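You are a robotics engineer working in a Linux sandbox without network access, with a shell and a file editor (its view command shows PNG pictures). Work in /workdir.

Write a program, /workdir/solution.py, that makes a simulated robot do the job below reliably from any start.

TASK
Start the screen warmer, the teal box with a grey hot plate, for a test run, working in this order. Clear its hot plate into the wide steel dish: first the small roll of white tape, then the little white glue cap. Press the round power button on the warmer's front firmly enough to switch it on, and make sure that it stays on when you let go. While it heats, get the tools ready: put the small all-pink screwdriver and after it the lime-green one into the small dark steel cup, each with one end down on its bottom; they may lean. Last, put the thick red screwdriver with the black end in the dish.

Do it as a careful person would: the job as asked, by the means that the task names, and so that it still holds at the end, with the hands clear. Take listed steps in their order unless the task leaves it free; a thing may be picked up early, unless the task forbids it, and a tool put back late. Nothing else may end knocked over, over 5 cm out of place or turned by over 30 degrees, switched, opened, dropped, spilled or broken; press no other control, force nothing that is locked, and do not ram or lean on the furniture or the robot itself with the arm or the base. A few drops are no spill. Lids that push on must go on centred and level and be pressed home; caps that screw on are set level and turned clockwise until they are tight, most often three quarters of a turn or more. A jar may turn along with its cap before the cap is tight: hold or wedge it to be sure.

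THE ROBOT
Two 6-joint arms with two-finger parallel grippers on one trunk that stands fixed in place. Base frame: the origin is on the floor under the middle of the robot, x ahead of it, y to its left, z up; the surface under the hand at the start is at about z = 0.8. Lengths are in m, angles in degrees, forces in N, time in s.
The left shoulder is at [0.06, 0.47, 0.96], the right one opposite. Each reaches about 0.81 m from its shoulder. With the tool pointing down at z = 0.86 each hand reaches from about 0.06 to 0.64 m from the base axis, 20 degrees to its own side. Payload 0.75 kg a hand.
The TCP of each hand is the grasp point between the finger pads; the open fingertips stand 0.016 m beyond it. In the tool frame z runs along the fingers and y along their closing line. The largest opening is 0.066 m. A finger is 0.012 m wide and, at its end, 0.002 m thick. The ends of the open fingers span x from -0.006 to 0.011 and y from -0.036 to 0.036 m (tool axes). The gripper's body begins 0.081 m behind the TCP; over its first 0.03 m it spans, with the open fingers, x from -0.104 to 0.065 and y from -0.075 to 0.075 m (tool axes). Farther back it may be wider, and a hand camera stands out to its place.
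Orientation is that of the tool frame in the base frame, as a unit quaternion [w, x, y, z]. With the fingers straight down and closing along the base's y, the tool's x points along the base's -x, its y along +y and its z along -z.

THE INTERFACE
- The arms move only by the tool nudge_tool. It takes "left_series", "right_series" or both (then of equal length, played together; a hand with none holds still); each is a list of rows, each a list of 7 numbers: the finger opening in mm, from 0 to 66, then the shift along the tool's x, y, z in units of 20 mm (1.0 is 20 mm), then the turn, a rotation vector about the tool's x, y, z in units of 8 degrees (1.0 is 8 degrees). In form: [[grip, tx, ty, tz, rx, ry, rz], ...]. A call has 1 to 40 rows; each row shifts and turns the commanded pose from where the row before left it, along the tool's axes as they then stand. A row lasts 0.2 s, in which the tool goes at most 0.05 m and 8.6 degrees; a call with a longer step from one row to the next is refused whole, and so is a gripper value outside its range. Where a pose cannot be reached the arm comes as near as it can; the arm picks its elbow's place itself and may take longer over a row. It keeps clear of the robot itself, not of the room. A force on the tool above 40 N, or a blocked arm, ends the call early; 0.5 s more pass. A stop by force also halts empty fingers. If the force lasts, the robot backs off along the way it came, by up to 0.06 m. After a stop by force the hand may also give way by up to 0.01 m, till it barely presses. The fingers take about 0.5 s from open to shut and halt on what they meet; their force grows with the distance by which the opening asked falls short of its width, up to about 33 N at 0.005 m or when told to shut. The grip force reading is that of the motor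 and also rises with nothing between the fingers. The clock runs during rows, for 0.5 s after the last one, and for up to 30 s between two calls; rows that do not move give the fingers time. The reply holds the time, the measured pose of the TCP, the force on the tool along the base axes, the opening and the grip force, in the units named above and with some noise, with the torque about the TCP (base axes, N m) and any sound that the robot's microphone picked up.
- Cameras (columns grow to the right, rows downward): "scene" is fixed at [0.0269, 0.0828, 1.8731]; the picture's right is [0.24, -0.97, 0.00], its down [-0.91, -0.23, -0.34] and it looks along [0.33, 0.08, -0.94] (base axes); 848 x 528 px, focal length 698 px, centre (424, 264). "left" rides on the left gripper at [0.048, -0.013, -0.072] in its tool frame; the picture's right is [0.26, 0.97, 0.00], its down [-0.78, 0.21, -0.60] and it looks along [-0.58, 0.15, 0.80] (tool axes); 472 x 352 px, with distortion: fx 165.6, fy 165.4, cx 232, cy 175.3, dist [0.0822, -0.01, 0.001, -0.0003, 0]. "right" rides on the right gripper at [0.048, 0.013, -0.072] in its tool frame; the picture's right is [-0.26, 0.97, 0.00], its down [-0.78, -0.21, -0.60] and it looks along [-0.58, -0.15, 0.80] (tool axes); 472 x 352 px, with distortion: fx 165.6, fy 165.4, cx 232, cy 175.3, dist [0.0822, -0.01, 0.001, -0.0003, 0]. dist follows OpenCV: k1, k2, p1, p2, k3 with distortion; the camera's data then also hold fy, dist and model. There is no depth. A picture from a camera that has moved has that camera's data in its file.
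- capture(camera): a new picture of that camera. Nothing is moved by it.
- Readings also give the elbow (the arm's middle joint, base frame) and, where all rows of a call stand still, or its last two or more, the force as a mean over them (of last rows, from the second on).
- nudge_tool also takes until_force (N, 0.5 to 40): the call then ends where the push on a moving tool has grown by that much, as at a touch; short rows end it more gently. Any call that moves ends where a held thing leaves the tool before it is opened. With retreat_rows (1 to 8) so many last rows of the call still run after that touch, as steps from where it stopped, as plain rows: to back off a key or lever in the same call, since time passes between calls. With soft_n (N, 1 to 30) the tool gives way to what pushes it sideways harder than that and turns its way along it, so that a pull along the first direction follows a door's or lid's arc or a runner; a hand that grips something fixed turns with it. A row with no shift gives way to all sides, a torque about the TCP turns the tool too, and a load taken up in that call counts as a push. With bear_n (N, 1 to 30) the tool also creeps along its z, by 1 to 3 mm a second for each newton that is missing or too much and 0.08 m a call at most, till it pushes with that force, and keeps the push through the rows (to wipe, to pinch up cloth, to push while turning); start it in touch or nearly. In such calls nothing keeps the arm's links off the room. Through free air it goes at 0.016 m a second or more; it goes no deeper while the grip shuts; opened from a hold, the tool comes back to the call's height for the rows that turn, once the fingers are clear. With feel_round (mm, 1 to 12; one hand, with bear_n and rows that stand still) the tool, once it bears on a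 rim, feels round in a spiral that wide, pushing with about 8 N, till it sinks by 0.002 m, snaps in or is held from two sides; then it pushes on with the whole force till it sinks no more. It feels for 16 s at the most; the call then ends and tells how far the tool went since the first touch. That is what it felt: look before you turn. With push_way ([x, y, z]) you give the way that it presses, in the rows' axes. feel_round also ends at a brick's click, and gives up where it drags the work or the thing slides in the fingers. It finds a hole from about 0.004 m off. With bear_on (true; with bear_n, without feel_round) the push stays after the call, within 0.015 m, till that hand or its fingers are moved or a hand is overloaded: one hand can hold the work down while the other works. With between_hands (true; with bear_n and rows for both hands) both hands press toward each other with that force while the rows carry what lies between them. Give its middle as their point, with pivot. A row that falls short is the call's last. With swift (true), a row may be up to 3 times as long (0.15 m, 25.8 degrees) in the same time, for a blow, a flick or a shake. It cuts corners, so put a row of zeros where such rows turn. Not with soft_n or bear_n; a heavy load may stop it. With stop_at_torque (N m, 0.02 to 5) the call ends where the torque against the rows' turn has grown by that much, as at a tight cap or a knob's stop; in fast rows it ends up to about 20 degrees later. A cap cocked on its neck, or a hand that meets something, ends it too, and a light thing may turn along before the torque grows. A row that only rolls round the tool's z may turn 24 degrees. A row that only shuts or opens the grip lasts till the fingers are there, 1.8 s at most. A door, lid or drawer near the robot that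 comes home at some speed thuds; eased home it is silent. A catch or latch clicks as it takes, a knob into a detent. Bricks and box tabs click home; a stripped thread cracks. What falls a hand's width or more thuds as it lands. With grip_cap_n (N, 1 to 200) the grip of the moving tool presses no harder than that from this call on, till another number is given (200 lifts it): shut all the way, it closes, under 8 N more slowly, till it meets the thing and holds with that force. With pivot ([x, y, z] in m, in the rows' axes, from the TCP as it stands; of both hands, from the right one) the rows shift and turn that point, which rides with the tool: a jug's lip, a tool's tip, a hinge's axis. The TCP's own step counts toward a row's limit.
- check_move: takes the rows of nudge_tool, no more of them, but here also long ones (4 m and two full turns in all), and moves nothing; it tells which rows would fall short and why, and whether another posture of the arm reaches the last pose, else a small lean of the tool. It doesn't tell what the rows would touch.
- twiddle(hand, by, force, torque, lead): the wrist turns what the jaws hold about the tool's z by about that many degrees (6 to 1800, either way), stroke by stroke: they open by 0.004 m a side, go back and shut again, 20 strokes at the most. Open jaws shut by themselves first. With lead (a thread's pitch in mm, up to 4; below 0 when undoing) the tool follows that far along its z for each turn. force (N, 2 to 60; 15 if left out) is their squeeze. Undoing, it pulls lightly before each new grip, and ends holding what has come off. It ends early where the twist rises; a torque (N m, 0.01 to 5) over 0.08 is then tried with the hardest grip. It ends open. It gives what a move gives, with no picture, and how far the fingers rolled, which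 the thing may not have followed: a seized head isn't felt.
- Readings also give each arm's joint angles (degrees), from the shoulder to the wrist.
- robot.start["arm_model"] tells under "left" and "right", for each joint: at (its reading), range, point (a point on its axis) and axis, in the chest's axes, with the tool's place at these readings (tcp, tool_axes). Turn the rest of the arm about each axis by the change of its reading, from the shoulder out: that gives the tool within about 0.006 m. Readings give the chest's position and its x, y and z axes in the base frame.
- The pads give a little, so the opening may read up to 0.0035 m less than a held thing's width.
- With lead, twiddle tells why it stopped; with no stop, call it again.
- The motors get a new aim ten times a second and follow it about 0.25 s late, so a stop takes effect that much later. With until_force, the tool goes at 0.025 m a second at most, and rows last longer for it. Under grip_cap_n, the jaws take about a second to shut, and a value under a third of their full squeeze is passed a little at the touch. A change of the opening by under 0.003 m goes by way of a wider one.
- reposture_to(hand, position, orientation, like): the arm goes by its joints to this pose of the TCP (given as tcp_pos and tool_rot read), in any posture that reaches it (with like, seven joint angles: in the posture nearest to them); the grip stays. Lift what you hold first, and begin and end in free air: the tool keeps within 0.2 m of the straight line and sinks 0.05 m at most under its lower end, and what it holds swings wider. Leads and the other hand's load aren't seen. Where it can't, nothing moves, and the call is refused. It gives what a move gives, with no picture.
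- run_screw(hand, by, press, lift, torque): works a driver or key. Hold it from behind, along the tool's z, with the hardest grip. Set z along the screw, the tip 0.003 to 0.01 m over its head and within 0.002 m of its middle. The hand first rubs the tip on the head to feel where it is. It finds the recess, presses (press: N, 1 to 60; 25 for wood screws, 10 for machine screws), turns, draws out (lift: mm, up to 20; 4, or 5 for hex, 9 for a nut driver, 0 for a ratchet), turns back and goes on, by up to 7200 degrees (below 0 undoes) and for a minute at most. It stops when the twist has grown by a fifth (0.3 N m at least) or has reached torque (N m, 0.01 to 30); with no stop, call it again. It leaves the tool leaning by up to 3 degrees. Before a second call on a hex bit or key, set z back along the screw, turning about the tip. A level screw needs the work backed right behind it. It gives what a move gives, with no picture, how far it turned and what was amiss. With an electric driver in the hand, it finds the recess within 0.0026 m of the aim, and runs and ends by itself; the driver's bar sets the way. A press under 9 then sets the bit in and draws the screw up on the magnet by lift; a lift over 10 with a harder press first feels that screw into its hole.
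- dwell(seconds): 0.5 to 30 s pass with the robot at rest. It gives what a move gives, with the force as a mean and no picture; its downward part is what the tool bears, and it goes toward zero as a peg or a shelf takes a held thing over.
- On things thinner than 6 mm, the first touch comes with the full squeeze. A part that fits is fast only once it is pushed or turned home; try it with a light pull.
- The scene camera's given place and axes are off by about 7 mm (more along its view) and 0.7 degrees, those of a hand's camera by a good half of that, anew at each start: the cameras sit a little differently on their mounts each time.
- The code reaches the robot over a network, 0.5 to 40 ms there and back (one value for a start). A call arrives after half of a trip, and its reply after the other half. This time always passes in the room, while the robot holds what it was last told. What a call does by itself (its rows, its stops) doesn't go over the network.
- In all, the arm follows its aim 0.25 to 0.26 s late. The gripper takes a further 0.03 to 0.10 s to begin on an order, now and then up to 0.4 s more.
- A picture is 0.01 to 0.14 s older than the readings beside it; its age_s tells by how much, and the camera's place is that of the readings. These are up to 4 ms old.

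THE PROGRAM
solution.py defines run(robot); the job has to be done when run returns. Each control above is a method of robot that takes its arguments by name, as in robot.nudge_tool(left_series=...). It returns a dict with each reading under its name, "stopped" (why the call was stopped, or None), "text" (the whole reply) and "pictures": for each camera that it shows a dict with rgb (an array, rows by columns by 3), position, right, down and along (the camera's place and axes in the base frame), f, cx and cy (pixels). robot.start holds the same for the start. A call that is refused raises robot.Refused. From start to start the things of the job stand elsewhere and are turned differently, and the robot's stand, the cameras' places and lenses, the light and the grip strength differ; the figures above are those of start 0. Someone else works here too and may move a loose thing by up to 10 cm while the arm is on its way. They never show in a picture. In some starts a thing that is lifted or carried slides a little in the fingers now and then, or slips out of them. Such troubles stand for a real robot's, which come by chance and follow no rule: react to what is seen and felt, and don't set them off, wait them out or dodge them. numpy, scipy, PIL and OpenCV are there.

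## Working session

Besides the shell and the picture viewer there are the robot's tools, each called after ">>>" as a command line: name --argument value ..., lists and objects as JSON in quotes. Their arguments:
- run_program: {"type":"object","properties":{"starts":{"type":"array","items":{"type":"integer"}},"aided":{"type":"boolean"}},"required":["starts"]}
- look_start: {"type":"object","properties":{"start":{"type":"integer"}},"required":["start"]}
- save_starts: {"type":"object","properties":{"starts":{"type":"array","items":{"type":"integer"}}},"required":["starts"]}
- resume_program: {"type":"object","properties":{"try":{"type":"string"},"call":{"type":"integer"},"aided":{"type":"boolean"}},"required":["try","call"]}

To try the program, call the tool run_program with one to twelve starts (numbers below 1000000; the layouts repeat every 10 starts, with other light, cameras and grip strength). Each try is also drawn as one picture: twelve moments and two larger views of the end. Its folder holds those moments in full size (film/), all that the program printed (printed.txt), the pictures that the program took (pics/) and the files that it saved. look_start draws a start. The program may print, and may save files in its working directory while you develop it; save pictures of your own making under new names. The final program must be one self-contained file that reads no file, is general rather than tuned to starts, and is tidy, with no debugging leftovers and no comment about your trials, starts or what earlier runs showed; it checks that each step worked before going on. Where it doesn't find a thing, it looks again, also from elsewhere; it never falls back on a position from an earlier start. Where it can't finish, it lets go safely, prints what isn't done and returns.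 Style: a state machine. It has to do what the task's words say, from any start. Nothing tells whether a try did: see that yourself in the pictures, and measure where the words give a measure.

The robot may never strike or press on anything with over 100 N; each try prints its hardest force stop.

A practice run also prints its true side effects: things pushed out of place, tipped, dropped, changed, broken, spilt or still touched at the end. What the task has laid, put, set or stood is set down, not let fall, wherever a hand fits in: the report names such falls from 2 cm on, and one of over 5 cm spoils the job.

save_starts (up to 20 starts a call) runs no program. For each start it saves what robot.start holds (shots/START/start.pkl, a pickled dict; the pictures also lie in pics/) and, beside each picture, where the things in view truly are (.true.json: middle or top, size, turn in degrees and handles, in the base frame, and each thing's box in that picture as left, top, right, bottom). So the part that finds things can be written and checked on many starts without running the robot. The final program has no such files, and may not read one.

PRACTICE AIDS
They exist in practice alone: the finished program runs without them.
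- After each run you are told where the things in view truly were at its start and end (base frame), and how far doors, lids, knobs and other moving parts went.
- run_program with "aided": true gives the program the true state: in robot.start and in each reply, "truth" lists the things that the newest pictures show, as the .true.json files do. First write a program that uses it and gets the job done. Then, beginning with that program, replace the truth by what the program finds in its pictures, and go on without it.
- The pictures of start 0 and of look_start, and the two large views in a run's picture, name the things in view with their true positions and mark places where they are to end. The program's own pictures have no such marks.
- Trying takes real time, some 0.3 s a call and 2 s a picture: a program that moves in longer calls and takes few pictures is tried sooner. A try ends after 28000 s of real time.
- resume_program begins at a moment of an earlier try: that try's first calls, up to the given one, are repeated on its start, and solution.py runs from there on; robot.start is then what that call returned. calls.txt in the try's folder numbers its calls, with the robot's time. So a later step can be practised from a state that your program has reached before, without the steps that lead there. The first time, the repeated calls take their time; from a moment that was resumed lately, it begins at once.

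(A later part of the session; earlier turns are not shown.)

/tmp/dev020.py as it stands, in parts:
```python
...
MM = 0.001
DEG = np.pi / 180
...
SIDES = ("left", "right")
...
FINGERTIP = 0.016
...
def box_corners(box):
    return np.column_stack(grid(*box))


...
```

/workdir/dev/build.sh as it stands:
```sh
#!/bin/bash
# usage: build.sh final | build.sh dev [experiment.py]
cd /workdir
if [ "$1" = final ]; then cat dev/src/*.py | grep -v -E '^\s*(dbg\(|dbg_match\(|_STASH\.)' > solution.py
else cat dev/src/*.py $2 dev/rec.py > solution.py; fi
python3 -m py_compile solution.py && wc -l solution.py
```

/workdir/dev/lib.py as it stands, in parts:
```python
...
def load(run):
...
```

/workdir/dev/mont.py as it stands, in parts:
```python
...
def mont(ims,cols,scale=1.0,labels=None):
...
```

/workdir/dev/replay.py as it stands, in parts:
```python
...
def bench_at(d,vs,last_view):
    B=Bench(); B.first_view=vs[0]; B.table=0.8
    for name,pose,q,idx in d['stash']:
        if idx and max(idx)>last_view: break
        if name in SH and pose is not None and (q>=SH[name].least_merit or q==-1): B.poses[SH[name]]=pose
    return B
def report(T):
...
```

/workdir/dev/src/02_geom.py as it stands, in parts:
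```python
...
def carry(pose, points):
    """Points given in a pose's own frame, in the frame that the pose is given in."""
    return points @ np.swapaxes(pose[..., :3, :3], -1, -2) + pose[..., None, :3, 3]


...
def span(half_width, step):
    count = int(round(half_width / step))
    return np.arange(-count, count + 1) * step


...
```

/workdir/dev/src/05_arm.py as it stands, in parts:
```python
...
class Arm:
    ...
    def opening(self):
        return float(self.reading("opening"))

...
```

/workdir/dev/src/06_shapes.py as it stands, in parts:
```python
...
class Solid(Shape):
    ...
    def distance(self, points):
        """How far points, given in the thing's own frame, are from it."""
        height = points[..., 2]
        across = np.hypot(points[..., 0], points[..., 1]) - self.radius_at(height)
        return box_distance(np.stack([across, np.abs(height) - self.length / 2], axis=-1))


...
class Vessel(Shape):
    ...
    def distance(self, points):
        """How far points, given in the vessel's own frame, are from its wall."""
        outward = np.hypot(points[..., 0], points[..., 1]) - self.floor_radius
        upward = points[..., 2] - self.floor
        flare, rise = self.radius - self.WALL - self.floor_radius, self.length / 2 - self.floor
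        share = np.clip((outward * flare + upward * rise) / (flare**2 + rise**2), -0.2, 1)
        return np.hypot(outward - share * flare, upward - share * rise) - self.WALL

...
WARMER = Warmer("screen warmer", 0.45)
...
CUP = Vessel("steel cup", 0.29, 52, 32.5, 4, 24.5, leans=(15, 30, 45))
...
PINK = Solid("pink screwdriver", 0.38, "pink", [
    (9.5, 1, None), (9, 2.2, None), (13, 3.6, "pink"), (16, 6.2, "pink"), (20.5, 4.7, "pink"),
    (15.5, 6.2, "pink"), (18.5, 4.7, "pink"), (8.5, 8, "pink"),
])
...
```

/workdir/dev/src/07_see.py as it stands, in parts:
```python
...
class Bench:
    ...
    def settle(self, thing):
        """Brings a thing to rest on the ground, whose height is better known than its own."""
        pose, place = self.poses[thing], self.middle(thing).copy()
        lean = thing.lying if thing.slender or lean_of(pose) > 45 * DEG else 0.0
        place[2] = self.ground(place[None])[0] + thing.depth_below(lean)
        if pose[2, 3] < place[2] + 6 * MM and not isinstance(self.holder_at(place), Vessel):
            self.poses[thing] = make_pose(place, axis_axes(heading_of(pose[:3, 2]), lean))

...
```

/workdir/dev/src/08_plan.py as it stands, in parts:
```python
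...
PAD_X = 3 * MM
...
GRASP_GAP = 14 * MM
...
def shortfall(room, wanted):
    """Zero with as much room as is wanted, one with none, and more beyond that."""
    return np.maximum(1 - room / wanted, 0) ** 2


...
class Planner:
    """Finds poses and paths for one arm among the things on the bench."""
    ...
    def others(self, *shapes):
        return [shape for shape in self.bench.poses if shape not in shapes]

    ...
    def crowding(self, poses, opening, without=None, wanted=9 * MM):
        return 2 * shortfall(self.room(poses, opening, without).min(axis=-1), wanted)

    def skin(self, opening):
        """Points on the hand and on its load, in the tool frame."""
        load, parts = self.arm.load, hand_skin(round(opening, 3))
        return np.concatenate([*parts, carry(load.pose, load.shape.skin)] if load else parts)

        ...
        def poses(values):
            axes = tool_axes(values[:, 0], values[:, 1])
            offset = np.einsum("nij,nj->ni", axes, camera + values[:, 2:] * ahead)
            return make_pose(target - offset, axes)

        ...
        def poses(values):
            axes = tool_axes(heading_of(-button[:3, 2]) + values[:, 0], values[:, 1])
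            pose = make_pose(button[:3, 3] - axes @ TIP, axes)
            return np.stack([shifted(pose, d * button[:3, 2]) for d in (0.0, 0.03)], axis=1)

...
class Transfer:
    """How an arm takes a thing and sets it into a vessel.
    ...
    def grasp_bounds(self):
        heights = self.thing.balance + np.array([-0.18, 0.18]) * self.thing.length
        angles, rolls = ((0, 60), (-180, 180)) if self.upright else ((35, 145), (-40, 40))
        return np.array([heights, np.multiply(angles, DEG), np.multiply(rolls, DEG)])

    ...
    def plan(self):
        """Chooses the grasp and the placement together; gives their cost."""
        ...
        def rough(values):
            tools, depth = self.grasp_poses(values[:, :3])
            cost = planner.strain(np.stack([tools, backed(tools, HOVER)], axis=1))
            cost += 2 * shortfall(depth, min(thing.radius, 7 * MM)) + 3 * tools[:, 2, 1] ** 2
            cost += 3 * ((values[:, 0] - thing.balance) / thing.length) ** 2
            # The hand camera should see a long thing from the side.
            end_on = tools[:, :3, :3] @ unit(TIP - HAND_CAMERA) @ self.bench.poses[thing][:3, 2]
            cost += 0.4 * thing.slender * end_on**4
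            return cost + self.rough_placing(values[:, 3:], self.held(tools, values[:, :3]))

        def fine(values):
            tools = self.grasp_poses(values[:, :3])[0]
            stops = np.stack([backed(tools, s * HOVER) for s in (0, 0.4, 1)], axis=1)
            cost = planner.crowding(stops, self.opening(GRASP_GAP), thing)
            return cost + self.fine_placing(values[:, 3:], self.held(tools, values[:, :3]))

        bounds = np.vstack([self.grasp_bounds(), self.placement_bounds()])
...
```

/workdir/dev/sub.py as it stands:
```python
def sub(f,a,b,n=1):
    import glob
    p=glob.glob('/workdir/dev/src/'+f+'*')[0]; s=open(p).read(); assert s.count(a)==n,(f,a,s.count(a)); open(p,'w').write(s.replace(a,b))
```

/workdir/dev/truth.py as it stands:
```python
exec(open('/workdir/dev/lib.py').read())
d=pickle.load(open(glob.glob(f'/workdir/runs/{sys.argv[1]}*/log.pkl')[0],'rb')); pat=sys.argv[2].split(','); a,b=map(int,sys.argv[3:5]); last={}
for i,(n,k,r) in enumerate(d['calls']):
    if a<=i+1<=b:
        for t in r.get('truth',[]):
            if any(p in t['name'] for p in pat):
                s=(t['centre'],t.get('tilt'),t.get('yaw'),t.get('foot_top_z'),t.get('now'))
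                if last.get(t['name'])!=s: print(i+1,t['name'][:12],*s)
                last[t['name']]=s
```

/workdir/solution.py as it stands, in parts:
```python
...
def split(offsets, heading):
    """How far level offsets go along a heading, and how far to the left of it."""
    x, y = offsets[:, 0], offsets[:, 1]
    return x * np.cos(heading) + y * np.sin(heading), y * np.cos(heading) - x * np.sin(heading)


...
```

```bash
cd /workdir && python3 dev/truth.py 025_start294 "pink screw" 212 243; sed -n 319,345p runs/025_start294/dbg.txt | cut -c1-200; cat > dev/t24.py <<'E'
exec(open('/workdir/dev/replay.py').read())
d,vs,rig=load('025_start294')
sel=[v for v in vs if 220<=v.call<=246 and v.camera!='scene']
wr('a',mont([v.rgb for v in sel[:6]],3,0.9,[v.index for v in sel]))
E
python3 dev/t24.py; sed -n '/^class Vessel/,/^class [A-Z]/p' dev/src/06_shapes.py
```

```text
212 pink screwdr [0.462, 0.023, 0.956] 79 55.0 [0.938, 0.973] None
213 pink screwdr [0.45, 0.029, 0.807] 91 -105.0 [0.8, 0.813] None
241 pink screwdr [0.45, 0.026, 0.808] 91 -107.0 [0.801, 0.815] None
242 pink screwdr [0.433, 0.011, 0.839] 92 -107.0 [0.831, 0.846] None
[220 529s] ===== FIND pink screwdriver
[220 529s] viewpoint right 0.01 [0.4243 0.0212 0.9115] [ 0.3882  0.1106 -0.9149]
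[220 529s] route [0.] False
[221 532s] moved right [0.4243 0.0212 0.9115] [ 0.1285  1.4167 -1.7705 -0.0096 -0.0718  0.0208]
[224 534s] viewpoint right 0.03 [ 0.4659 -0.0579  0.8821] [ 0.0245  0.6421 -0.7662]
[224 534s] route [449.   0.] False
[225 540s] moved right [ 0.4659 -0.0579  0.8821] [-2.4809  1.1163 -3.6146 -0.1814  0.4347  0.3874]
[227 540s] match pink screwdriver on None 0.57 (array([0.446, 0.028, 0.803]), array([-0.96,  0.27,  0.01])) [72, 73, 74]
[227 540s] propped pink screwdriver 0.58 [0.4458 0.0286 0.8023] [-0.9654  0.2573  0.0421]
[227 540s] ===== PICK pink screwdriver
[227 540s] plans [2.65 2.24 4.27 4.47]
[227 540s] grasp [14.8041 82.5576  1.5411] place [  10.2222   15.4942 -117.4066   34.0461    3.4646]
[227 540s] route [0.] False
[228 559s] moved right [ 0.1615 -0.6876  1.08  ] [-2.9142  0.8666  2.4017 -0.5905  1.5723 -0.369 ]
[228 559s] route [0.] False
[229 566s] moved left [0.4285 0.0348 0.8714] [ 4.1457  1.3203  8.4352 -1.2787  0.1265  0.1458]
[232 572s]   step [1.7079 0.4815 3.5968] [ 17.6 -21.9  -1.1]
[233 572s] follow pink screwdriver 0.63 [1.0543 0.08   0.5636] 75
[234 573s]   step [ 0.8462 -1.7443  0.0439] [-9.8 10.5  2.5]
[235 573s] follow pink screwdriver 0.64 [-0.1097 -0.4863 -0.0398] 76
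[236 575s]   step [-2.0599  1.2085 -0.5897] [-6.   6.1  3.2]
[237 576s]   step [-0.7638 -0.4053  0.3357] [ 14.4 -18.2  -4.9]
[238 578s]   touch [-0.1116 -0.1477 -3.5478] [ 1.8 -2.   6.9]
[239 579s]   eased [ 0.3868 -1.3391 -3.8262] [-2.7  4.5 -3. ]
[241 586s] gripped 0.0148 0.012400000000000001 22.5
[241 586s] lift [ -0. -35.  35.]
[242 588s] ===== CARRY pink screwdriver
class Vessel(Shape):
    """A round, open vessel with a sloping wall; the measures are in mm.

    The leans, in degrees, are those at which a screwdriver may rest in it.
    """

    WALL = 1.5 * MM

    def __init__(self, name, least_merit, height, rim, floor_height, floor, leans):
        super().__init__(name, least_merit, rim * MM, height * MM)
        self.leans = np.array(leans) * DEG
        self.floor_radius = floor * MM
        self.floor = floor_height * MM - self.length / 2
        self.mark_ring(self.length / 2, self.radius, 0, 1)
        # The floor's edge shows only where the camera sees it over the near part of the rim.
        out = circle(self.floor_radius, 3 * MM)
        edge = self.floor_radius * out + self.floor * UP
        to_rim = np.sqrt(self.radius**2 - edge[:, 1:2] ** 2) - edge[:, :1]
        over_rim = to_rim * UP - (self.length / 2 - self.floor) * level(0.0)
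        self.mark("edge", edge, np.cross(UP, out), over_rim)

    def near_wall(self, pose, camera):
        """Convex pieces of the part of the wall that hides the inside from the camera."""
        out = level(np.arange(25) * 15 * DEG)
        rim = carry(pose, self.radius * out + self.length / 2 * UP)
        foot = carry(pose, self.floor_radius * out - self.length / 2 * UP)
        outside = np.cross(np.diff(rim, axis=0), (rim - foot)[1:])
        hiding = np.flatnonzero(np.sum(outside * (camera - rim[1:]), axis=1) > 0)
        return [np.vstack([rim[i : i + 2], foot[i : i + 2]]) for i in hiding]

    def distance(self, points):
        """How far points, given in the vessel's own frame, are from its wall."""
        outward = np.hypot(points[..., 0], points[..., 1]) - self.floor_radius
        upward = points[..., 2] - self.floor
        flare, rise = self.radius - self.WALL - self.floor_radius, self.length / 2 - self.floor
        share = np.clip((outward * flare + upward * rise) / (flare**2 + rise**2), -0.2, 1)
        return np.hypot(outward - share * flare, upward - share * rise) - self.WALL

    def room_inside(self, points):
        """Like distance, but negative for points that are outside and below the rim."""
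        upward = (points[..., 2] - self.floor) / (self.length / 2 - self.floor)
        wall = self.floor_radius + upward * (self.radius - self.floor_radius)
        outside = (np.hypot(points[..., 0], points[..., 1]) > wall) & (upward < 1)
        return np.where(outside, -1, 1) * self.distance(points) - 2 * self.WALL * outside


class Warmer(Shape):
```

View /workdir/view/a.png

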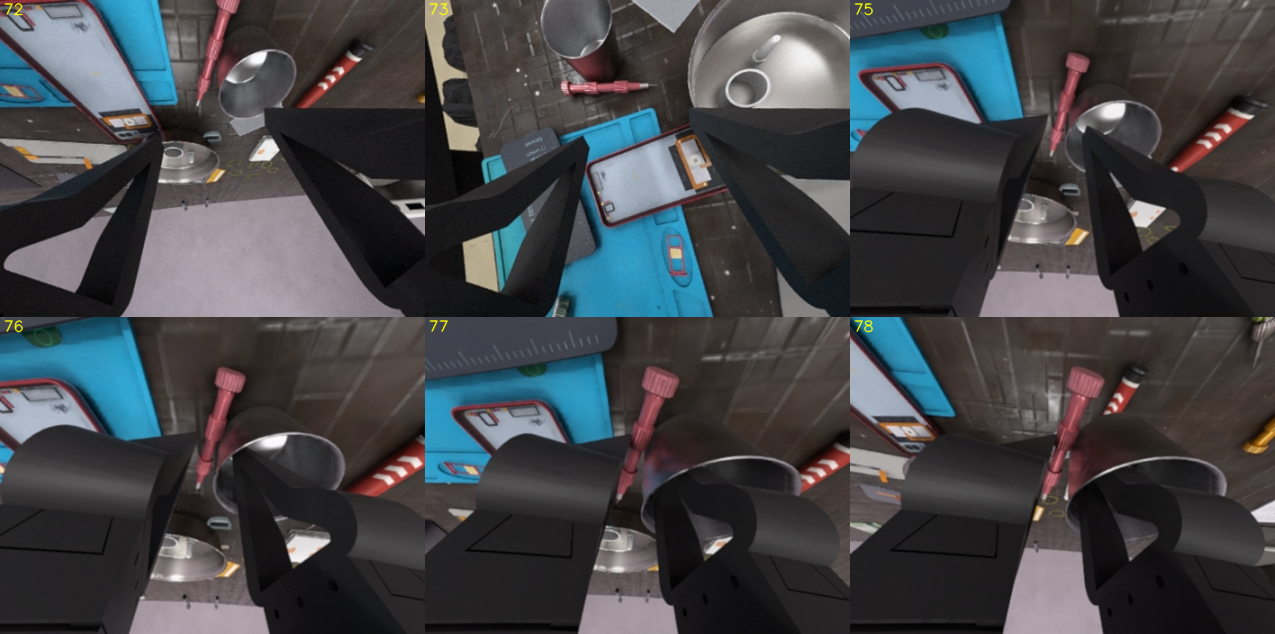

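```bash
cd /workdir && grep -n "def box_corners" -A4 dev/src/02_geom.py; grep -n "balance" dev/src/06_shapes.py; cat dev/t11.py | head -30; python3 - <<'E'
exec(open('/workdir/dev/sub.py').read())
sub('08','''        heights = self.thing.balance + np.array([-0.18, 0.18]) * self.thing.length
''','''        shares = np.array([-1, 1]) * (0.27 if self.thing.slender else 0.18)
        heights = self.thing.balance + shares * self.thing.length
''')
sub('08','''            cost += 3 * ((values[:, 0] - thing.balance) / thing.length) ** 2
''','''            off_balance = np.abs(values[:, 0] - thing.balance) / thing.length
            cost += 3 * off_balance**2 + 0.6 * shortfall(0.27 - off_balance, 0.09)
''')
sub('08','''            cost = planner.crowding(stops, self.opening(GRASP_GAP), thing)
''','''            cost = planner.crowding(stops, self.opening(GRASP_GAP), thing)
            cost += planner.pinching(tools, self.opening(GRASP_GAP), thing)
''')
sub('08','''    def skin(self, opening):
''','''    def pinching(self, poses, opening, thing):
        """The cost of having something else between the fingers, such as a vessel's wall."""
        gap = box_corners([[PAD_X], span(opening / 2, 3 * MM), FINGERTIP - np.arange(2, 60, 6) * MM])
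        room = self.bench.distance(carry(poses, gap), self.others(thing, WARMER))
        return 5 * shortfall(room, 2 * MM)

    def skin(self, opening):
''')
E
cat > dev/t24.py <<'E'
exec(open('/workdir/dev/replay.py').read())
d,vs,rig=load('025_start294')
B=bench_at(d,vs,74); B.settle(PINK); rig.readings=vs[73].readings
print({k.name:v[:3,3].round(3) for k,v in B.poses.items()})
for side in SIDES:
  for flip in (0,1):
    T=Transfer(Planner(rig.arms[side],B),PINK,CUP,flip); c=T.plan(); print(side,flip,round(c,2),T.grasp/(MM,DEG,DEG)); report(T)
E
python3 dev/t24.py
```

```text
82:        self.balance = np.average(middles, weights=self.radii**2 * lengths)
84:        self.lying = leans[np.argmin(self.depth_below(leans) + self.balance * np.cos(leans))]
146:        self.balance = -0.25 * self.length
exec(open('/workdir/dev/replay.py').read())
import multiprocessing as mp
d,vs,rig=load('017_start203')
WANT=[None]
def HEAD(h,thing): return 3*(1-np.cos(h-WANT[0]))*(thing is PINK) if WANT[0] is not None else 0*h
def best(B,th,side,ve=CUP):
    Ts=[Transfer(Planner(rig.arms[side],B),th,ve,f) for f in (0,1)]; c=[T.plan() for T in Ts]; return Ts[np.argmin(c)],min(c)
def say(T,c):
    x,y,h,l,r=T.placement; u=level(h)[:2]; tools,_=T.grasp_poses(T.grasp[None]); held=T.held(tools,T.grasp[None])[0]; st=T.stops(held)
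    sk=carry(T.placed(T.placement[None])[0],T.thing.skin); ap=T.bench.distance(sk,T.planner.others(T.thing,CUP)).min()
    return f'{c:.2f} h{h/DEG:4.0f} l{l/DEG:.0f} b{-(x*u[0]+y*u[1])/MM:.0f} c{(-x*u[1]+y*u[0])/MM:3.0f} ga{T.grasp[1]/DEG:3.0f} ap{ap/MM:.0f} room{T.planner.room(st,T.opening(RELEASE_GAP),T.thing).min()/MM:.0f}'
def rest(B,th,h): return resting(th,(B.middle(CUP)-0.022*level(h)+CUP.floor*UP)[None],h,41*DEG)[0]
def one(a):
    st,h=a; WANT[0]=None if h is None else h*DEG
    B=Bench(); B.poses=nominal(st); del B.poses[BUTTON]
    for th,p in ((TAPE,(0.575,-0.013)),(CAP,(0.599,0.01))): B.poses[th]=make_pose((*p,0.814+th.length/2),np.eye(3))
    T,c=best(B,PINK,'right'); o=f'{st} pink '+say(T,c); B.poses[PINK]=rest(B,PINK,T.placement[2])
    T,c=best(B,GREEN,'left'); o+=' | green '+say(T,c); B.poses[GREEN]=rest(B,GREEN,T.placement[2])
    if 'red' in sys.argv: T,c=best(B,RED,'left',DISH); o+=f' | red {c:.2f}'
    return o
if __name__=='__main__':
    for o in mp.Pool(2).imap(one,eval(sys.argv[1])): print(o,flush=True)
{'screen warmer': array([0.393, 0.647, 0.84 ]), 'steel dish': array([ 0.593, -0.025,  0.818]), 'steel cup': array([0.44 , 0.065, 0.823]), 'pink screwdriver': array([0.446, 0.028, 0.807]), 'lime-green screwdriver': array([0.38 , 0.234, 0.805]), 'red screwdriver': array([0.493, 0.164, 0.805]), 'tape roll': array([ 0.566, -0.028,  0.819]), 'glue cap': array([0.588, 0.   , 0.823])}
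left 0 2.65 [43.7027 50.7559  0.0117]
   grasp s 99 ang 51 depth [4.6] tilt 38 zhead -16 xhead 164 yslope 0 m 11 bend 84 room [2.]
   place [-13. -13.  50.  37. -11.] tilt 16 zhead 15 xhead 43 yslope -7 m 18 bend 55 room [27. 45. 96. 96. 50. 96.] m 16   wall 4 others 86 placing 0.24
left 1 3.09 [43.0454 41.6377 -0.231 ]
   grasp s 98 ang 42 depth [2.5] tilt 47 zhead -16 xhead -16 yslope 0 m 11 bend 88 room [3.]
   place [-12. -14.  54.  37. -24.] tilt 16 zhead -30 xhead -144 yslope 14 m 18 bend 67 room [28. 47. 96. 96. 52. 96.] m 18   wall 4 others 85 placing 0.28
right 0 3.44 [43.7027 55.5959 -6.2362]
   grasp s 99 ang 56 depth [2.7] tilt 33 zhead -6 xhead 160 yslope -6 m 13 bend 39 room [2.]
   place [-13. -13.  58.  14.  -0.] tilt 42 zhead 58 xhead 58 yslope -0 m 10 bend 57 room [46. 63. 96. 96. 96. 96.] m 10   wall 4 others 100 placing 0.6
right 1 4.46 [ 36.8599  88.3999 -13.3102]
   grasp s 92 ang 88 depth [1.9] tilt 13 zhead 74 xhead -16 yslope 13 m 12 bend 37 room [-1.]
   place [ -9. -15.  56.  38.  15.] tilt 52 zhead 74 xhead -124 yslope -9 m 9 bend 54 room [23. 42. 76. 96. 38. 56.] m 9   wall 4 others 85 placing 0.28
```

```bash
cd /workdir && python3 - <<'E'
exec(open('/workdir/dev/sub.py').read())
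sub('08','''        shares = np.array([-1, 1]) * (0.27 if self.thing.slender else 0.18)
        heights = self.thing.balance + shares * self.thing.length
''','''        balance, length = self.thing.balance, self.thing.length
        heights = balance - 0.18 * length, balance + 0.18 * length
        if self.thing.slender:
            heights = balance - 0.27 * length, length / 2 - 16 * MM  # Short of the swivel cap.
''')
sub('08','''        gap = box_corners([[PAD_X], span(opening / 2, 3 * MM), FINGERTIP - np.arange(2, 60, 6) * MM])
''','''        heights = FINGERTIP - np.arange(2, 60, 6) * MM
        gap = box_corners([[PAD_X], span(opening / 2, 3 * MM), heights])
''')
E
python3 dev/t24.py; grep -n "box_corners" dev/src/02_geom.py dev/src/03_view.py dev/src/06_shapes.py | head -3; python3 dev/t11.py "[(s,None) for s in range(10)]" red
```

```text
{'screen warmer': array([0.393, 0.647, 0.84 ]), 'steel dish': array([ 0.593, -0.025,  0.818]), 'steel cup': array([0.44 , 0.065, 0.823]), 'pink screwdriver': array([0.446, 0.028, 0.807]), 'lime-green screwdriver': array([0.38 , 0.234, 0.805]), 'red screwdriver': array([0.493, 0.164, 0.805]), 'tape roll': array([ 0.566, -0.028,  0.819]), 'glue cap': array([0.588, 0.   , 0.823])}
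left 0 3.08 [37.2439 63.8818  0.0267]
   grasp s 92 ang 64 depth [4.4] tilt 25 zhead -16 xhead 164 yslope 0 m 14 bend 73 room [-1.]
   place [   0.   18. -104.   37.    8.] tilt 27 zhead -89 xhead -101 yslope 5 m 18 bend 64 room [21. 40. 96. 96. 42. 96.] m 18   wall 4 others 82 placing 0.26
left 1 3.24 [36.171  77.6291  0.0001]
   grasp s 91 ang 78 depth [4.4] tilt 11 zhead -16 xhead -16 yslope -0 m 19 bend 58 room [-1.]
   place [   7.   17. -112.   38.    6.] tilt 40 zhead -103 xhead 70 yslope -4 m 18 bend 67 room [21. 40. 96. 96. 40. 61.] m 18   wall 4 others 81 placing 0.24
right 0 4.08 [37.0503 66.0833 -7.6793]
   grasp s 92 ang 66 depth [2.3] tilt 24 zhead 2 xhead 161 yslope -8 m 13 bend 39 room [-1.]
   place [-10. -15.  56.  22.   2.] tilt 44 zhead 58 xhead 57 yslope 1 m 9 bend 57 room [35. 52. 96. 96. 56. 96.] m 9   wall 5 others 100 placing 0.52
right 1 4.43 [ 35.272   87.3158 -13.4536]
   grasp s 91 ang 87 depth [1.7] tilt 13 zhead 69 xhead -16 yslope 13 m 13 bend 38 room [-1.]
   place [-11. -14.  53.  38. -13.] tilt 51 zhead 36 xhead -128 yslope 8 m 9 bend 55 room [22. 40. 79. 96. 38. 56.] m 9   wall 4 others 85 placing 0.27
dev/src/03_view.py:19:def box_corners(box):
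dev/src/06_shapes.py:225:        self.hull = box_corners(np.outer(self.BODY, (-1, 1)))
0 pink 0.47 h  75 l38 b19 c -0 ga 89 ap100 room9 | green 0.79 h-116 l33 b15 c 11 ga 78 ap1 room11 | red 1.03
1 pink 0.45 h  64 l38 b19 c -3 ga 89 ap90 room9 | green 0.75 h-102 l33 b15 c-11 ga 70 ap1 room13 | red 1.11
2 pink 0.45 h  49 l38 b19 c -0 ga 89 ap76 room9 | green 0.76 h-111 l33 b16 c-11 ga 58 ap1 room18 | red 1.06
3 pink 0.48 h  42 l38 b19 c  2 ga 92 ap60 room9 | green 0.75 h-117 l33 b15 c-11 ga 59 ap1 room13 | red 1.20
4 pink 0.45 h  63 l38 b19 c -2 ga 89 ap86 room9 | green 0.77 h-102 l33 b15 c-11 ga 67 ap1 room16 | red 1.35
5 pink 0.46 h  69 l38 b19 c  2 ga 89 ap100 room9 | green 0.79 h-117 l33 b15 c-11 ga 80 ap1 room10 | red 1.04
6 pink 0.46 h  72 l38 b19 c -1 ga 89 ap100 room9 | green 0.76 h-121 l33 b15 c 11 ga 79 ap1 room9 | red 1.03
7 pink 0.45 h  65 l38 b19 c -1 ga 89 ap87 room10 | green 0.76 h-102 l33 b15 c-11 ga 72 ap1 room9 | red 1.30
8 pink 0.53 h  34 l37 b18 c  3 ga 91 ap56 room9 | green 0.74 h-121 l33 b15 c-11 ga 67 ap1 room15 | red 1.07
9 pink 0.45 h  51 l38 b18 c  0 ga 89 ap66 room9 | green 0.81 h-114 l33 b16 c-11 ga 60 ap1 room18 | red 1.06
```

```bash
cd /workdir; for d in runs/01[3-9]* runs/02*; do [ -f $d/dbg.txt ] && echo -n "$(basename $d | sed 's/_start/:/')=$(grep -c 'push home' $d/dbg.txt) "; done; echo; cat dev/presses.py
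```

```text
013:13=1 013:6=1 013:7=1 013:8=1 013:9=1 014:21=2 014:26=1 014:28=1 014:30=1 014:47=1 014:55=1 015:26=1 015:30=1 015:62=1 015:73=1 015:84=1 015:99=1 016:101=0 016:102=2 016:103=1 016:104=2 016:105=1 017:200=0 017:201=0 017:202=0 017:203=1 017:204=0 017:205=1 017:206=2 017:207=0 017:208=2 017:209=0 018:201=1 018:210=1 018:212=1 018:214=1 018:215=1 019:216=1 019:217=1 019:218=1 019:219=2 019:223=1 019:231=1 020:217=1 020:218=1 020:240=2 020:242=1 020:244=1 020:249=1 021:250=1 021:251=1 021:253=1 021:255=1 021:256=2 021:258=2 022:250=1 022:262=1 022:264=1 022:267=1 023:270=1 023:271=1 023:273=1 023:275=2 023:276=1 024:280=1 024:281=1 024:282=1 024:285=2 024:287=1 025:270=1 025:271=1 025:275=2 025:293=1 025:294=1 
# usage: presses.py RUNGLOB ; each press: where it clicked, how far it went on, and whether the display lit
import re,glob,sys,pickle,os,numpy as np
for d in sorted(glob.glob(f'/workdir/runs/{sys.argv[1]}*')):
    try: log=pickle.load(open(d+'/log.pkl','rb'))
    except Exception: continue
    seq=[]
    for l in open(d+'/dbg.txt'):
        n=int(l[1:].split()[0]) if l.startswith('[') else 0
        if '] push' in l:
            v=list(map(float,re.findall(r'-?\d+\.\d*',l.split('push')[1]))); r=log['calls'][n-1][2]
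            T={t['name']:t for t in r.get('truth',[])}; k=T.get('screen warmer key',{}); w=T.get('screen warmer',{})
            seq.append(f"{'H' if 'home' in l else ''}{v[0]:.1f}{'c' if 'click' in str(r.get('heard')) else ''}"+(f"/{k.get('now',0)*1000:.1f}" if k else '')+f"/{v[3]:.0f}N")
            last=(v,n)
        if '] display' in l and seq:
            v=list(map(float,re.findall(r'-?\d+\.\d*',l.split('display')[1])))
            print(d.split('/')[-1][:3]+d.split('start')[-1].rjust(4),'LIT ' if v[2]>v[0]+70 else 'dark',' '.join(seq[-4:]),f'yz {last[0][1]:.1f} {last[0][2]:.1f}','|',log['calls'][last[1]][2].get('heard')); seq=[]
```

```bash
cd /workdir && bash dev/build.sh final && cp solution.py /tmp/final.py && python3 - <<'E'
import ast,re,collections
src=open('/workdir/solution.py').read(); t=ast.parse(src)
words=collections.Counter(re.findall(r'[A-Za-z_]\w*',src))
defs=[]
for n in ast.walk(t):
    if isinstance(n,(ast.FunctionDef,ast.ClassDef)): defs.append(n.name)
    if isinstance(n,ast.alias): defs.append(n.asname or n.name)
    if isinstance(n,ast.Assign):
        for x in n.targets:
            for y in ast.walk(x):
                if isinstance(y,ast.Name): defs.append(y.id)
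                if isinstance(y,ast.Attribute): defs.append(y.attr)
print('once:',sorted({d for d in defs if words[d]==1}))
# unused locals / args
for f in ast.walk(t):
    if isinstance(f,ast.FunctionDef):
        st={n.id for n in ast.walk(f) if isinstance(n,ast.Name) and isinstance(n.ctx,ast.Store)}|{a.arg for a in f.args.args}
        ld={n.id for n in ast.walk(f) if isinstance(n,ast.Name) and isinstance(n.ctx,ast.Load)}
        u=st-ld-{'_','self'}
        if u: print('unused in',f.name,u)
print('long:',[(i+1,len(l)) for i,l in enumerate(src.split('\n')) if len(l)>100])
print([l for l in src.split('\n') if re.search(r'dbg|STASH|\.index\b|truth|open\(|pickle',l)])
E
cat dev/src/02_geom.py dev/src/03_view.py
```

```text
2392 solution.py
once: ['check', 'finish', 'pick', 'put_back', 'recover', 'review']
unused in depth_below {'lean'}
long: [(1335, 101)]
[]
# ---------------------------------------------------------------------------- geometry


def unit(v):
    v = np.asarray(v, float)
    return v / np.maximum(np.linalg.norm(v, axis=-1, keepdims=True), 1e-12)


def level(heading):
    """The horizontal unit vector with this heading."""
    heading = np.asarray(heading, float)
    return np.stack([np.cos(heading), np.sin(heading), np.zeros_like(heading)], axis=-1)


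def heading_of(v):
    return np.arctan2(v[..., 1], v[..., 0])


def wrapped(angle):
    return (angle + np.pi) % (2 * np.pi) - np.pi


def rotation(vector):
    vector = np.asarray(vector, float)
    matrix = Rotation.from_rotvec(vector.reshape(-1, 3)).as_matrix()
    return matrix.reshape(vector.shape[:-1] + (3, 3))


def rotation_vector(matrix):
    return Rotation.from_matrix(matrix).as_rotvec()


def make_pose(position, axes):
    position, axes = np.asarray(position, float), np.asarray(axes, float)
    pose = np.zeros(np.broadcast_shapes(position.shape[:-1], axes.shape[:-2]) + (4, 4))
    pose[..., :3, :3] = axes
    pose[..., :3, 3] = position
    pose[..., 3, 3] = 1
    return pose


def shifted(pose, shift):
    return make_pose(pose[..., :3, 3] + shift, pose[..., :3, :3])


def nudged(pose, change):
    """The pose after a shift and a turn about its own origin, both in base axes."""
    axes = rotation(change[..., 3:]) @ pose[..., :3, :3]
    return make_pose(pose[..., :3, 3] + change[..., :3], axes)


def difference(pose, origin):
    """The change that nudged() needs to get from origin to pose."""
    turn = rotation_vector(pose[:3, :3] @ origin[:3, :3].T)
    return np.r_[pose[:3, 3] - origin[:3, 3], turn]


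def carry(pose, points):
    """Points given in a pose's own frame, in the frame that the pose is given in."""
    return points @ np.swapaxes(pose[..., :3, :3], -1, -2) + pose[..., None, :3, 3]


def tool_axes(heading, tilt):
    """Fingers that close horizontally and lean from straight down toward the heading.

    The hand camera sits on the side away from the heading and looks toward it.
    """
    heading, tilt = np.broadcast_arrays(heading, tilt)
    z = level(heading) * np.sin(tilt)[..., None] - UP * np.cos(tilt)[..., None]
    y = level(heading + np.pi / 2)
    return np.stack([np.cross(y, z), y, z], axis=-1)


def axis_axes(heading, lean):
    """Axes whose z leans from straight up toward the heading; their y is horizontal."""
    return tool_axes(heading, np.pi - np.asarray(lean, float))


def lean_of(pose):
    return np.arccos(np.clip(pose[..., 2, 2], -1, 1))


def grid(*values):
    """Every combination of the values, as one array for each argument."""
    return [a.ravel() for a in np.meshgrid(*values, indexing="ij")]


def span(half_width, step):
    count = int(round(half_width / step))
    return np.arange(-count, count + 1) * step


def in_batches(function, items, size):
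    """The function's values for all the items, worked out for so many at a time."""
    return np.concatenate([function(items[i : i + size]) for i in range(0, len(items), size)])


def maximise(score, start, spread, rounds, count=100):
    """Climbs from the start by drawing trials around the best ones of the round before."""
    random = np.random.default_rng(0)
    best = mean = np.asarray(start, float)
    covariance = np.diag(np.broadcast_to(spread, best.shape) ** 2.0)
    for _ in range(rounds):
        trials = np.vstack([best, random.multivariate_normal(mean, covariance, count)])
        scores = score(trials)
        elite = trials[np.argsort(-scores)[: count // 8]]
        steps = elite - mean
        covariance = 0.3 * covariance + 0.7 * steps.T @ steps / len(steps)
        best, mean = elite[0], elite.mean(axis=0)
    return best, scores.max()


class Chain:
    """Kinematics of one arm: waist, shoulder, elbow and a spherical wrist."""

    def __init__(self, model, chest):
        self.used = [i for i, (low, high) in enumerate(model["range"]) if high > low]
        self.limits = np.take(model["range"], self.used, axis=0) * DEG
        self.axes = unit(np.take(model["axis"], self.used, axis=0)) @ chest[:3, :3].T
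        self.points = carry(chest, np.take(model["point"], self.used, axis=0))
        axes = Rotation.from_matrix(np.transpose(model["tool_axes"])).as_matrix()
        self.tool = chest @ make_pose(model["tcp"], axes)
        self.tool, self.axes, self.points = self.frames(-self.angles(model["at"]))
        self.shoulder = self.points[1]
        self.ahead = np.cross(self.axes[1], UP)
        links = np.diff(self.points[[1, 2, 4]], axis=0)
        self.link_lengths = np.linalg.norm(links, axis=1)
        self.link_pitches = np.arctan2(links @ self.ahead, links[:, 2])
        # The stretched elbow and the straight wrist count as limits too.
        self.limits[[2, 4], 0] = self.link_pitches[0] - self.link_pitches[1], 0

    def angles(self, reading):
        return np.take(reading, self.used) * DEG

    def frames(self, joints):
        """The tool's pose, and each joint's axis and a point on it."""
        link = np.broadcast_to(np.eye(4), joints.shape[:-1] + (4, 4))
        axes, points = [], []
        for i, (axis, point) in enumerate(zip(self.axes, self.points)):
            axes.append(link[..., :3, :3] @ axis)
            points.append(link[..., :3, :3] @ point + link[..., :3, 3])
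            turn = rotation(joints[..., i, None] * axis)
            link = link @ make_pose(point - turn @ point, turn)
        return link @ self.tool, np.stack(axes, axis=-2), np.stack(points, axis=-2)

    def forward(self, joints):
        return self.frames(joints)[0]

    def reach(self, pose):
        """The line from the shoulder to the wrist."""
        return carry(pose @ np.linalg.inv(self.tool), self.points[4:5])[..., 0, :] - self.shoulder

    def drawn_in(self, pose, bend):
        """The pose, brought nearer on its level until the elbow has at least this bend."""
        reach, (a, b) = self.reach(pose), self.link_lengths
        most = np.sqrt(a * a + b * b + 2 * a * b * np.cos(bend) - reach[..., 2] ** 2)
        excess = np.maximum(np.linalg.norm(reach[..., :2], axis=-1) - most, 0)
        return shifted(pose, -excess[..., None] * level(heading_of(reach)))

    def bend(self, joints):
        return joints[..., 2] - self.limits[2, 0]

    def inverse(self, pose):
        """Joint angles with the elbow up; beyond its reach the elbow is overstretched."""
        motion, reach = pose @ np.linalg.inv(self.tool), self.reach(pose)
        a, b = self.link_lengths
        cosine = (np.sum(reach**2, axis=-1) - a * a - b * b) / (2 * a * b)
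        bend = np.arccos(np.clip(cosine, -1, 1))
        pitch = np.arctan2(np.linalg.norm(reach[..., :2], axis=-1), reach[..., 2])
        arm = [
            wrapped(heading_of(reach) - heading_of(self.ahead)) * self.axes[0, 2],
            pitch - np.arctan2(b * np.sin(bend), a + b * np.cos(bend)) - self.link_pitches[0],
            bend + self.limits[2, 0] - 2 * np.maximum(cosine - 1, 0),
        ]
        turned = np.eye(3)
        for angle, axis in zip(arm, self.axes):
            turned = turned @ rotation(angle[..., None] * axis)
        basis = np.column_stack([*self.axes[3:5], np.cross(*self.axes[3:5])])
        m = basis.T @ np.swapaxes(turned, -1, -2) @ motion[..., :3, :3] @ basis
        hand = [
            np.arctan2(m[..., 1, 0], -m[..., 2, 0]),
            np.arccos(np.clip(m[..., 0, 0], -1, 1)),
            np.arctan2(m[..., 0, 1], m[..., 0, 2]) * np.sign(self.axes[3] @ self.axes[5]),
        ]
        return np.stack(arm + hand, axis=-1)

    def margin(self, joints):
        """How far the joints keep off their limits; the singular ones count a third."""
        below = (joints - self.limits[:, 0]) / (1, 1, 3, 1, 3, 1)
        return np.minimum(below, self.limits[:, 1] - joints).min(axis=-1)


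# ------------------------------------------------------------------------------- views


def finger_pieces(opening):
    """The corners of the convex pieces that make up both fingers, in the tool frame."""
    half = opening / 2
    return [
        np.array([
            (x, sign * y, z)
            for z, xs, thickness in sections
            for x in xs
            for y in (half, half + thickness)
        ])
        for sign in (-1, 1)
        for sections in zip(FINGER_SECTIONS, FINGER_SECTIONS[1:])
    ]


def box_corners(box):
    return np.column_stack(grid(*box))


def lookup(image, pixels):
    """The image's values at these pixel places, and zero outside the picture."""
    flat = pixels.astype(np.float32).reshape(-1, 2)
    padded = np.pad(flat, ((0, 1024 - len(flat) % 1024), (0, 0))).reshape(-1, 1024, 2)
    values = cv2.remap(image, padded, None, cv2.INTER_LINEAR)
    values = values.reshape((-1,) + image.shape[2:])[: len(flat)]
    return values.reshape(pixels.shape[:-1] + image.shape[2:])


class View:
    """A picture with its lens, its camera's pose, and a mask of what the robot hides."""

    def __init__(self, camera, picture):
        self.camera = camera
        self.rgb = np.ascontiguousarray(picture["rgb"][..., :3])
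        axes = np.column_stack([picture["right"], picture["down"], picture["along"]])
        self.read_pose = make_pose(picture["position"], Rotation.from_matrix(axes).as_matrix())
        self.pose = self.read_pose
        self.focal = np.array([picture["f"], picture.get("fy", picture["f"])])
        self.centre = np.array([picture["cx"], picture["cy"]])
        self.distortion = np.asarray(picture.get("dist", np.zeros(5)), float)
        self.joints = None
        self.clear = np.ones(self.rgb.shape[:2], np.float32)

    @property
    def position(self):
        return self.pose[:3, 3]

    def project(self, points):
        """Pixel places of points; those behind or far beside the camera get -1000."""
        local = (points - self.position) @ self.pose[:3, :3]
        depth = np.maximum(local[..., 2], 1e-6)
        x, y = local[..., 0] / depth, local[..., 1] / depth
        k1, k2, p1, p2, _ = self.distortion
        r2 = x * x + y * y
        gain = 1 + r2 * (k1 + r2 * k2)
        u = x * gain + 2 * p1 * x * y + p2 * (r2 + 2 * x * x)
        v = y * gain + 2 * p2 * x * y + p1 * (r2 + 2 * y * y)
        pixels = np.stack([u, v], axis=-1) * self.focal + self.centre
        return np.where((r2 < 5)[..., None], pixels, -1000.0)

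    def bearings(self, pixels):
        """Unit rays through pixels, in the camera's own axes."""
        ideal = (np.reshape(pixels, (-1, 1, 2)) - self.centre) / self.focal
        criteria = (cv2.TERM_CRITERIA_COUNT, 20, 0)
        flat = cv2.undistortPointsIter(ideal, np.eye(3), self.distortion, None, None, criteria)
        return unit(np.column_stack([flat.reshape(-1, 2), np.ones(len(flat))]))

    def pixel_size(self, points):
        """How long a stretch one pixel covers at these points."""
        return np.maximum((points - self.position) @ self.pose[:3, 2], 0.02) / self.focal[0]

    def sample(self, image, points):
        return lookup(image, self.project(points))

    def hide(self, corners, margin=0):
        """Masks the convex body with these corners."""
        share = np.linspace(0, 0.5, 12)[:, None, None, None]
        pixels = self.project(corners[:, None] * share + corners[None] * (1 - share))
        pixels = pixels[pixels[..., 0] > -1000]
        if len(pixels):
            hull = cv2.convexHull(np.round(pixels).astype(np.int32))
            cv2.fillConvexPoly(self.clear, hull, 0)
            cv2.polylines(self.clear, [hull], True, 0, 2 * margin + 1)

    def without(self, bodies):
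        """A copy of this view with more convex bodies masked."""
        view = copy.copy(self)
        view.clear = self.clear.copy()
        for corners in bodies:
            view.hide(corners, margin=1)
        return view


class Sheet:
    """A grid of points on a horizontal plane; its rows follow each other along x."""

    def __init__(self, low, high, height, step):
        self.origin = np.r_[low, height]
        self.shape = tuple(np.ceil((high - low) / step).astype(int))
        self.step = step

    def place(self, cells):
        """The points at (row, column) cells, which need not be whole numbers."""
        return self.origin + np.pad(cells, ((0, 0), (0, 1))) * self.step

    def points(self, rows=slice(None)):
        cells = grid(np.arange(self.shape[0])[rows], np.arange(self.shape[1]))
        return self.place(np.column_stack(cells))
```

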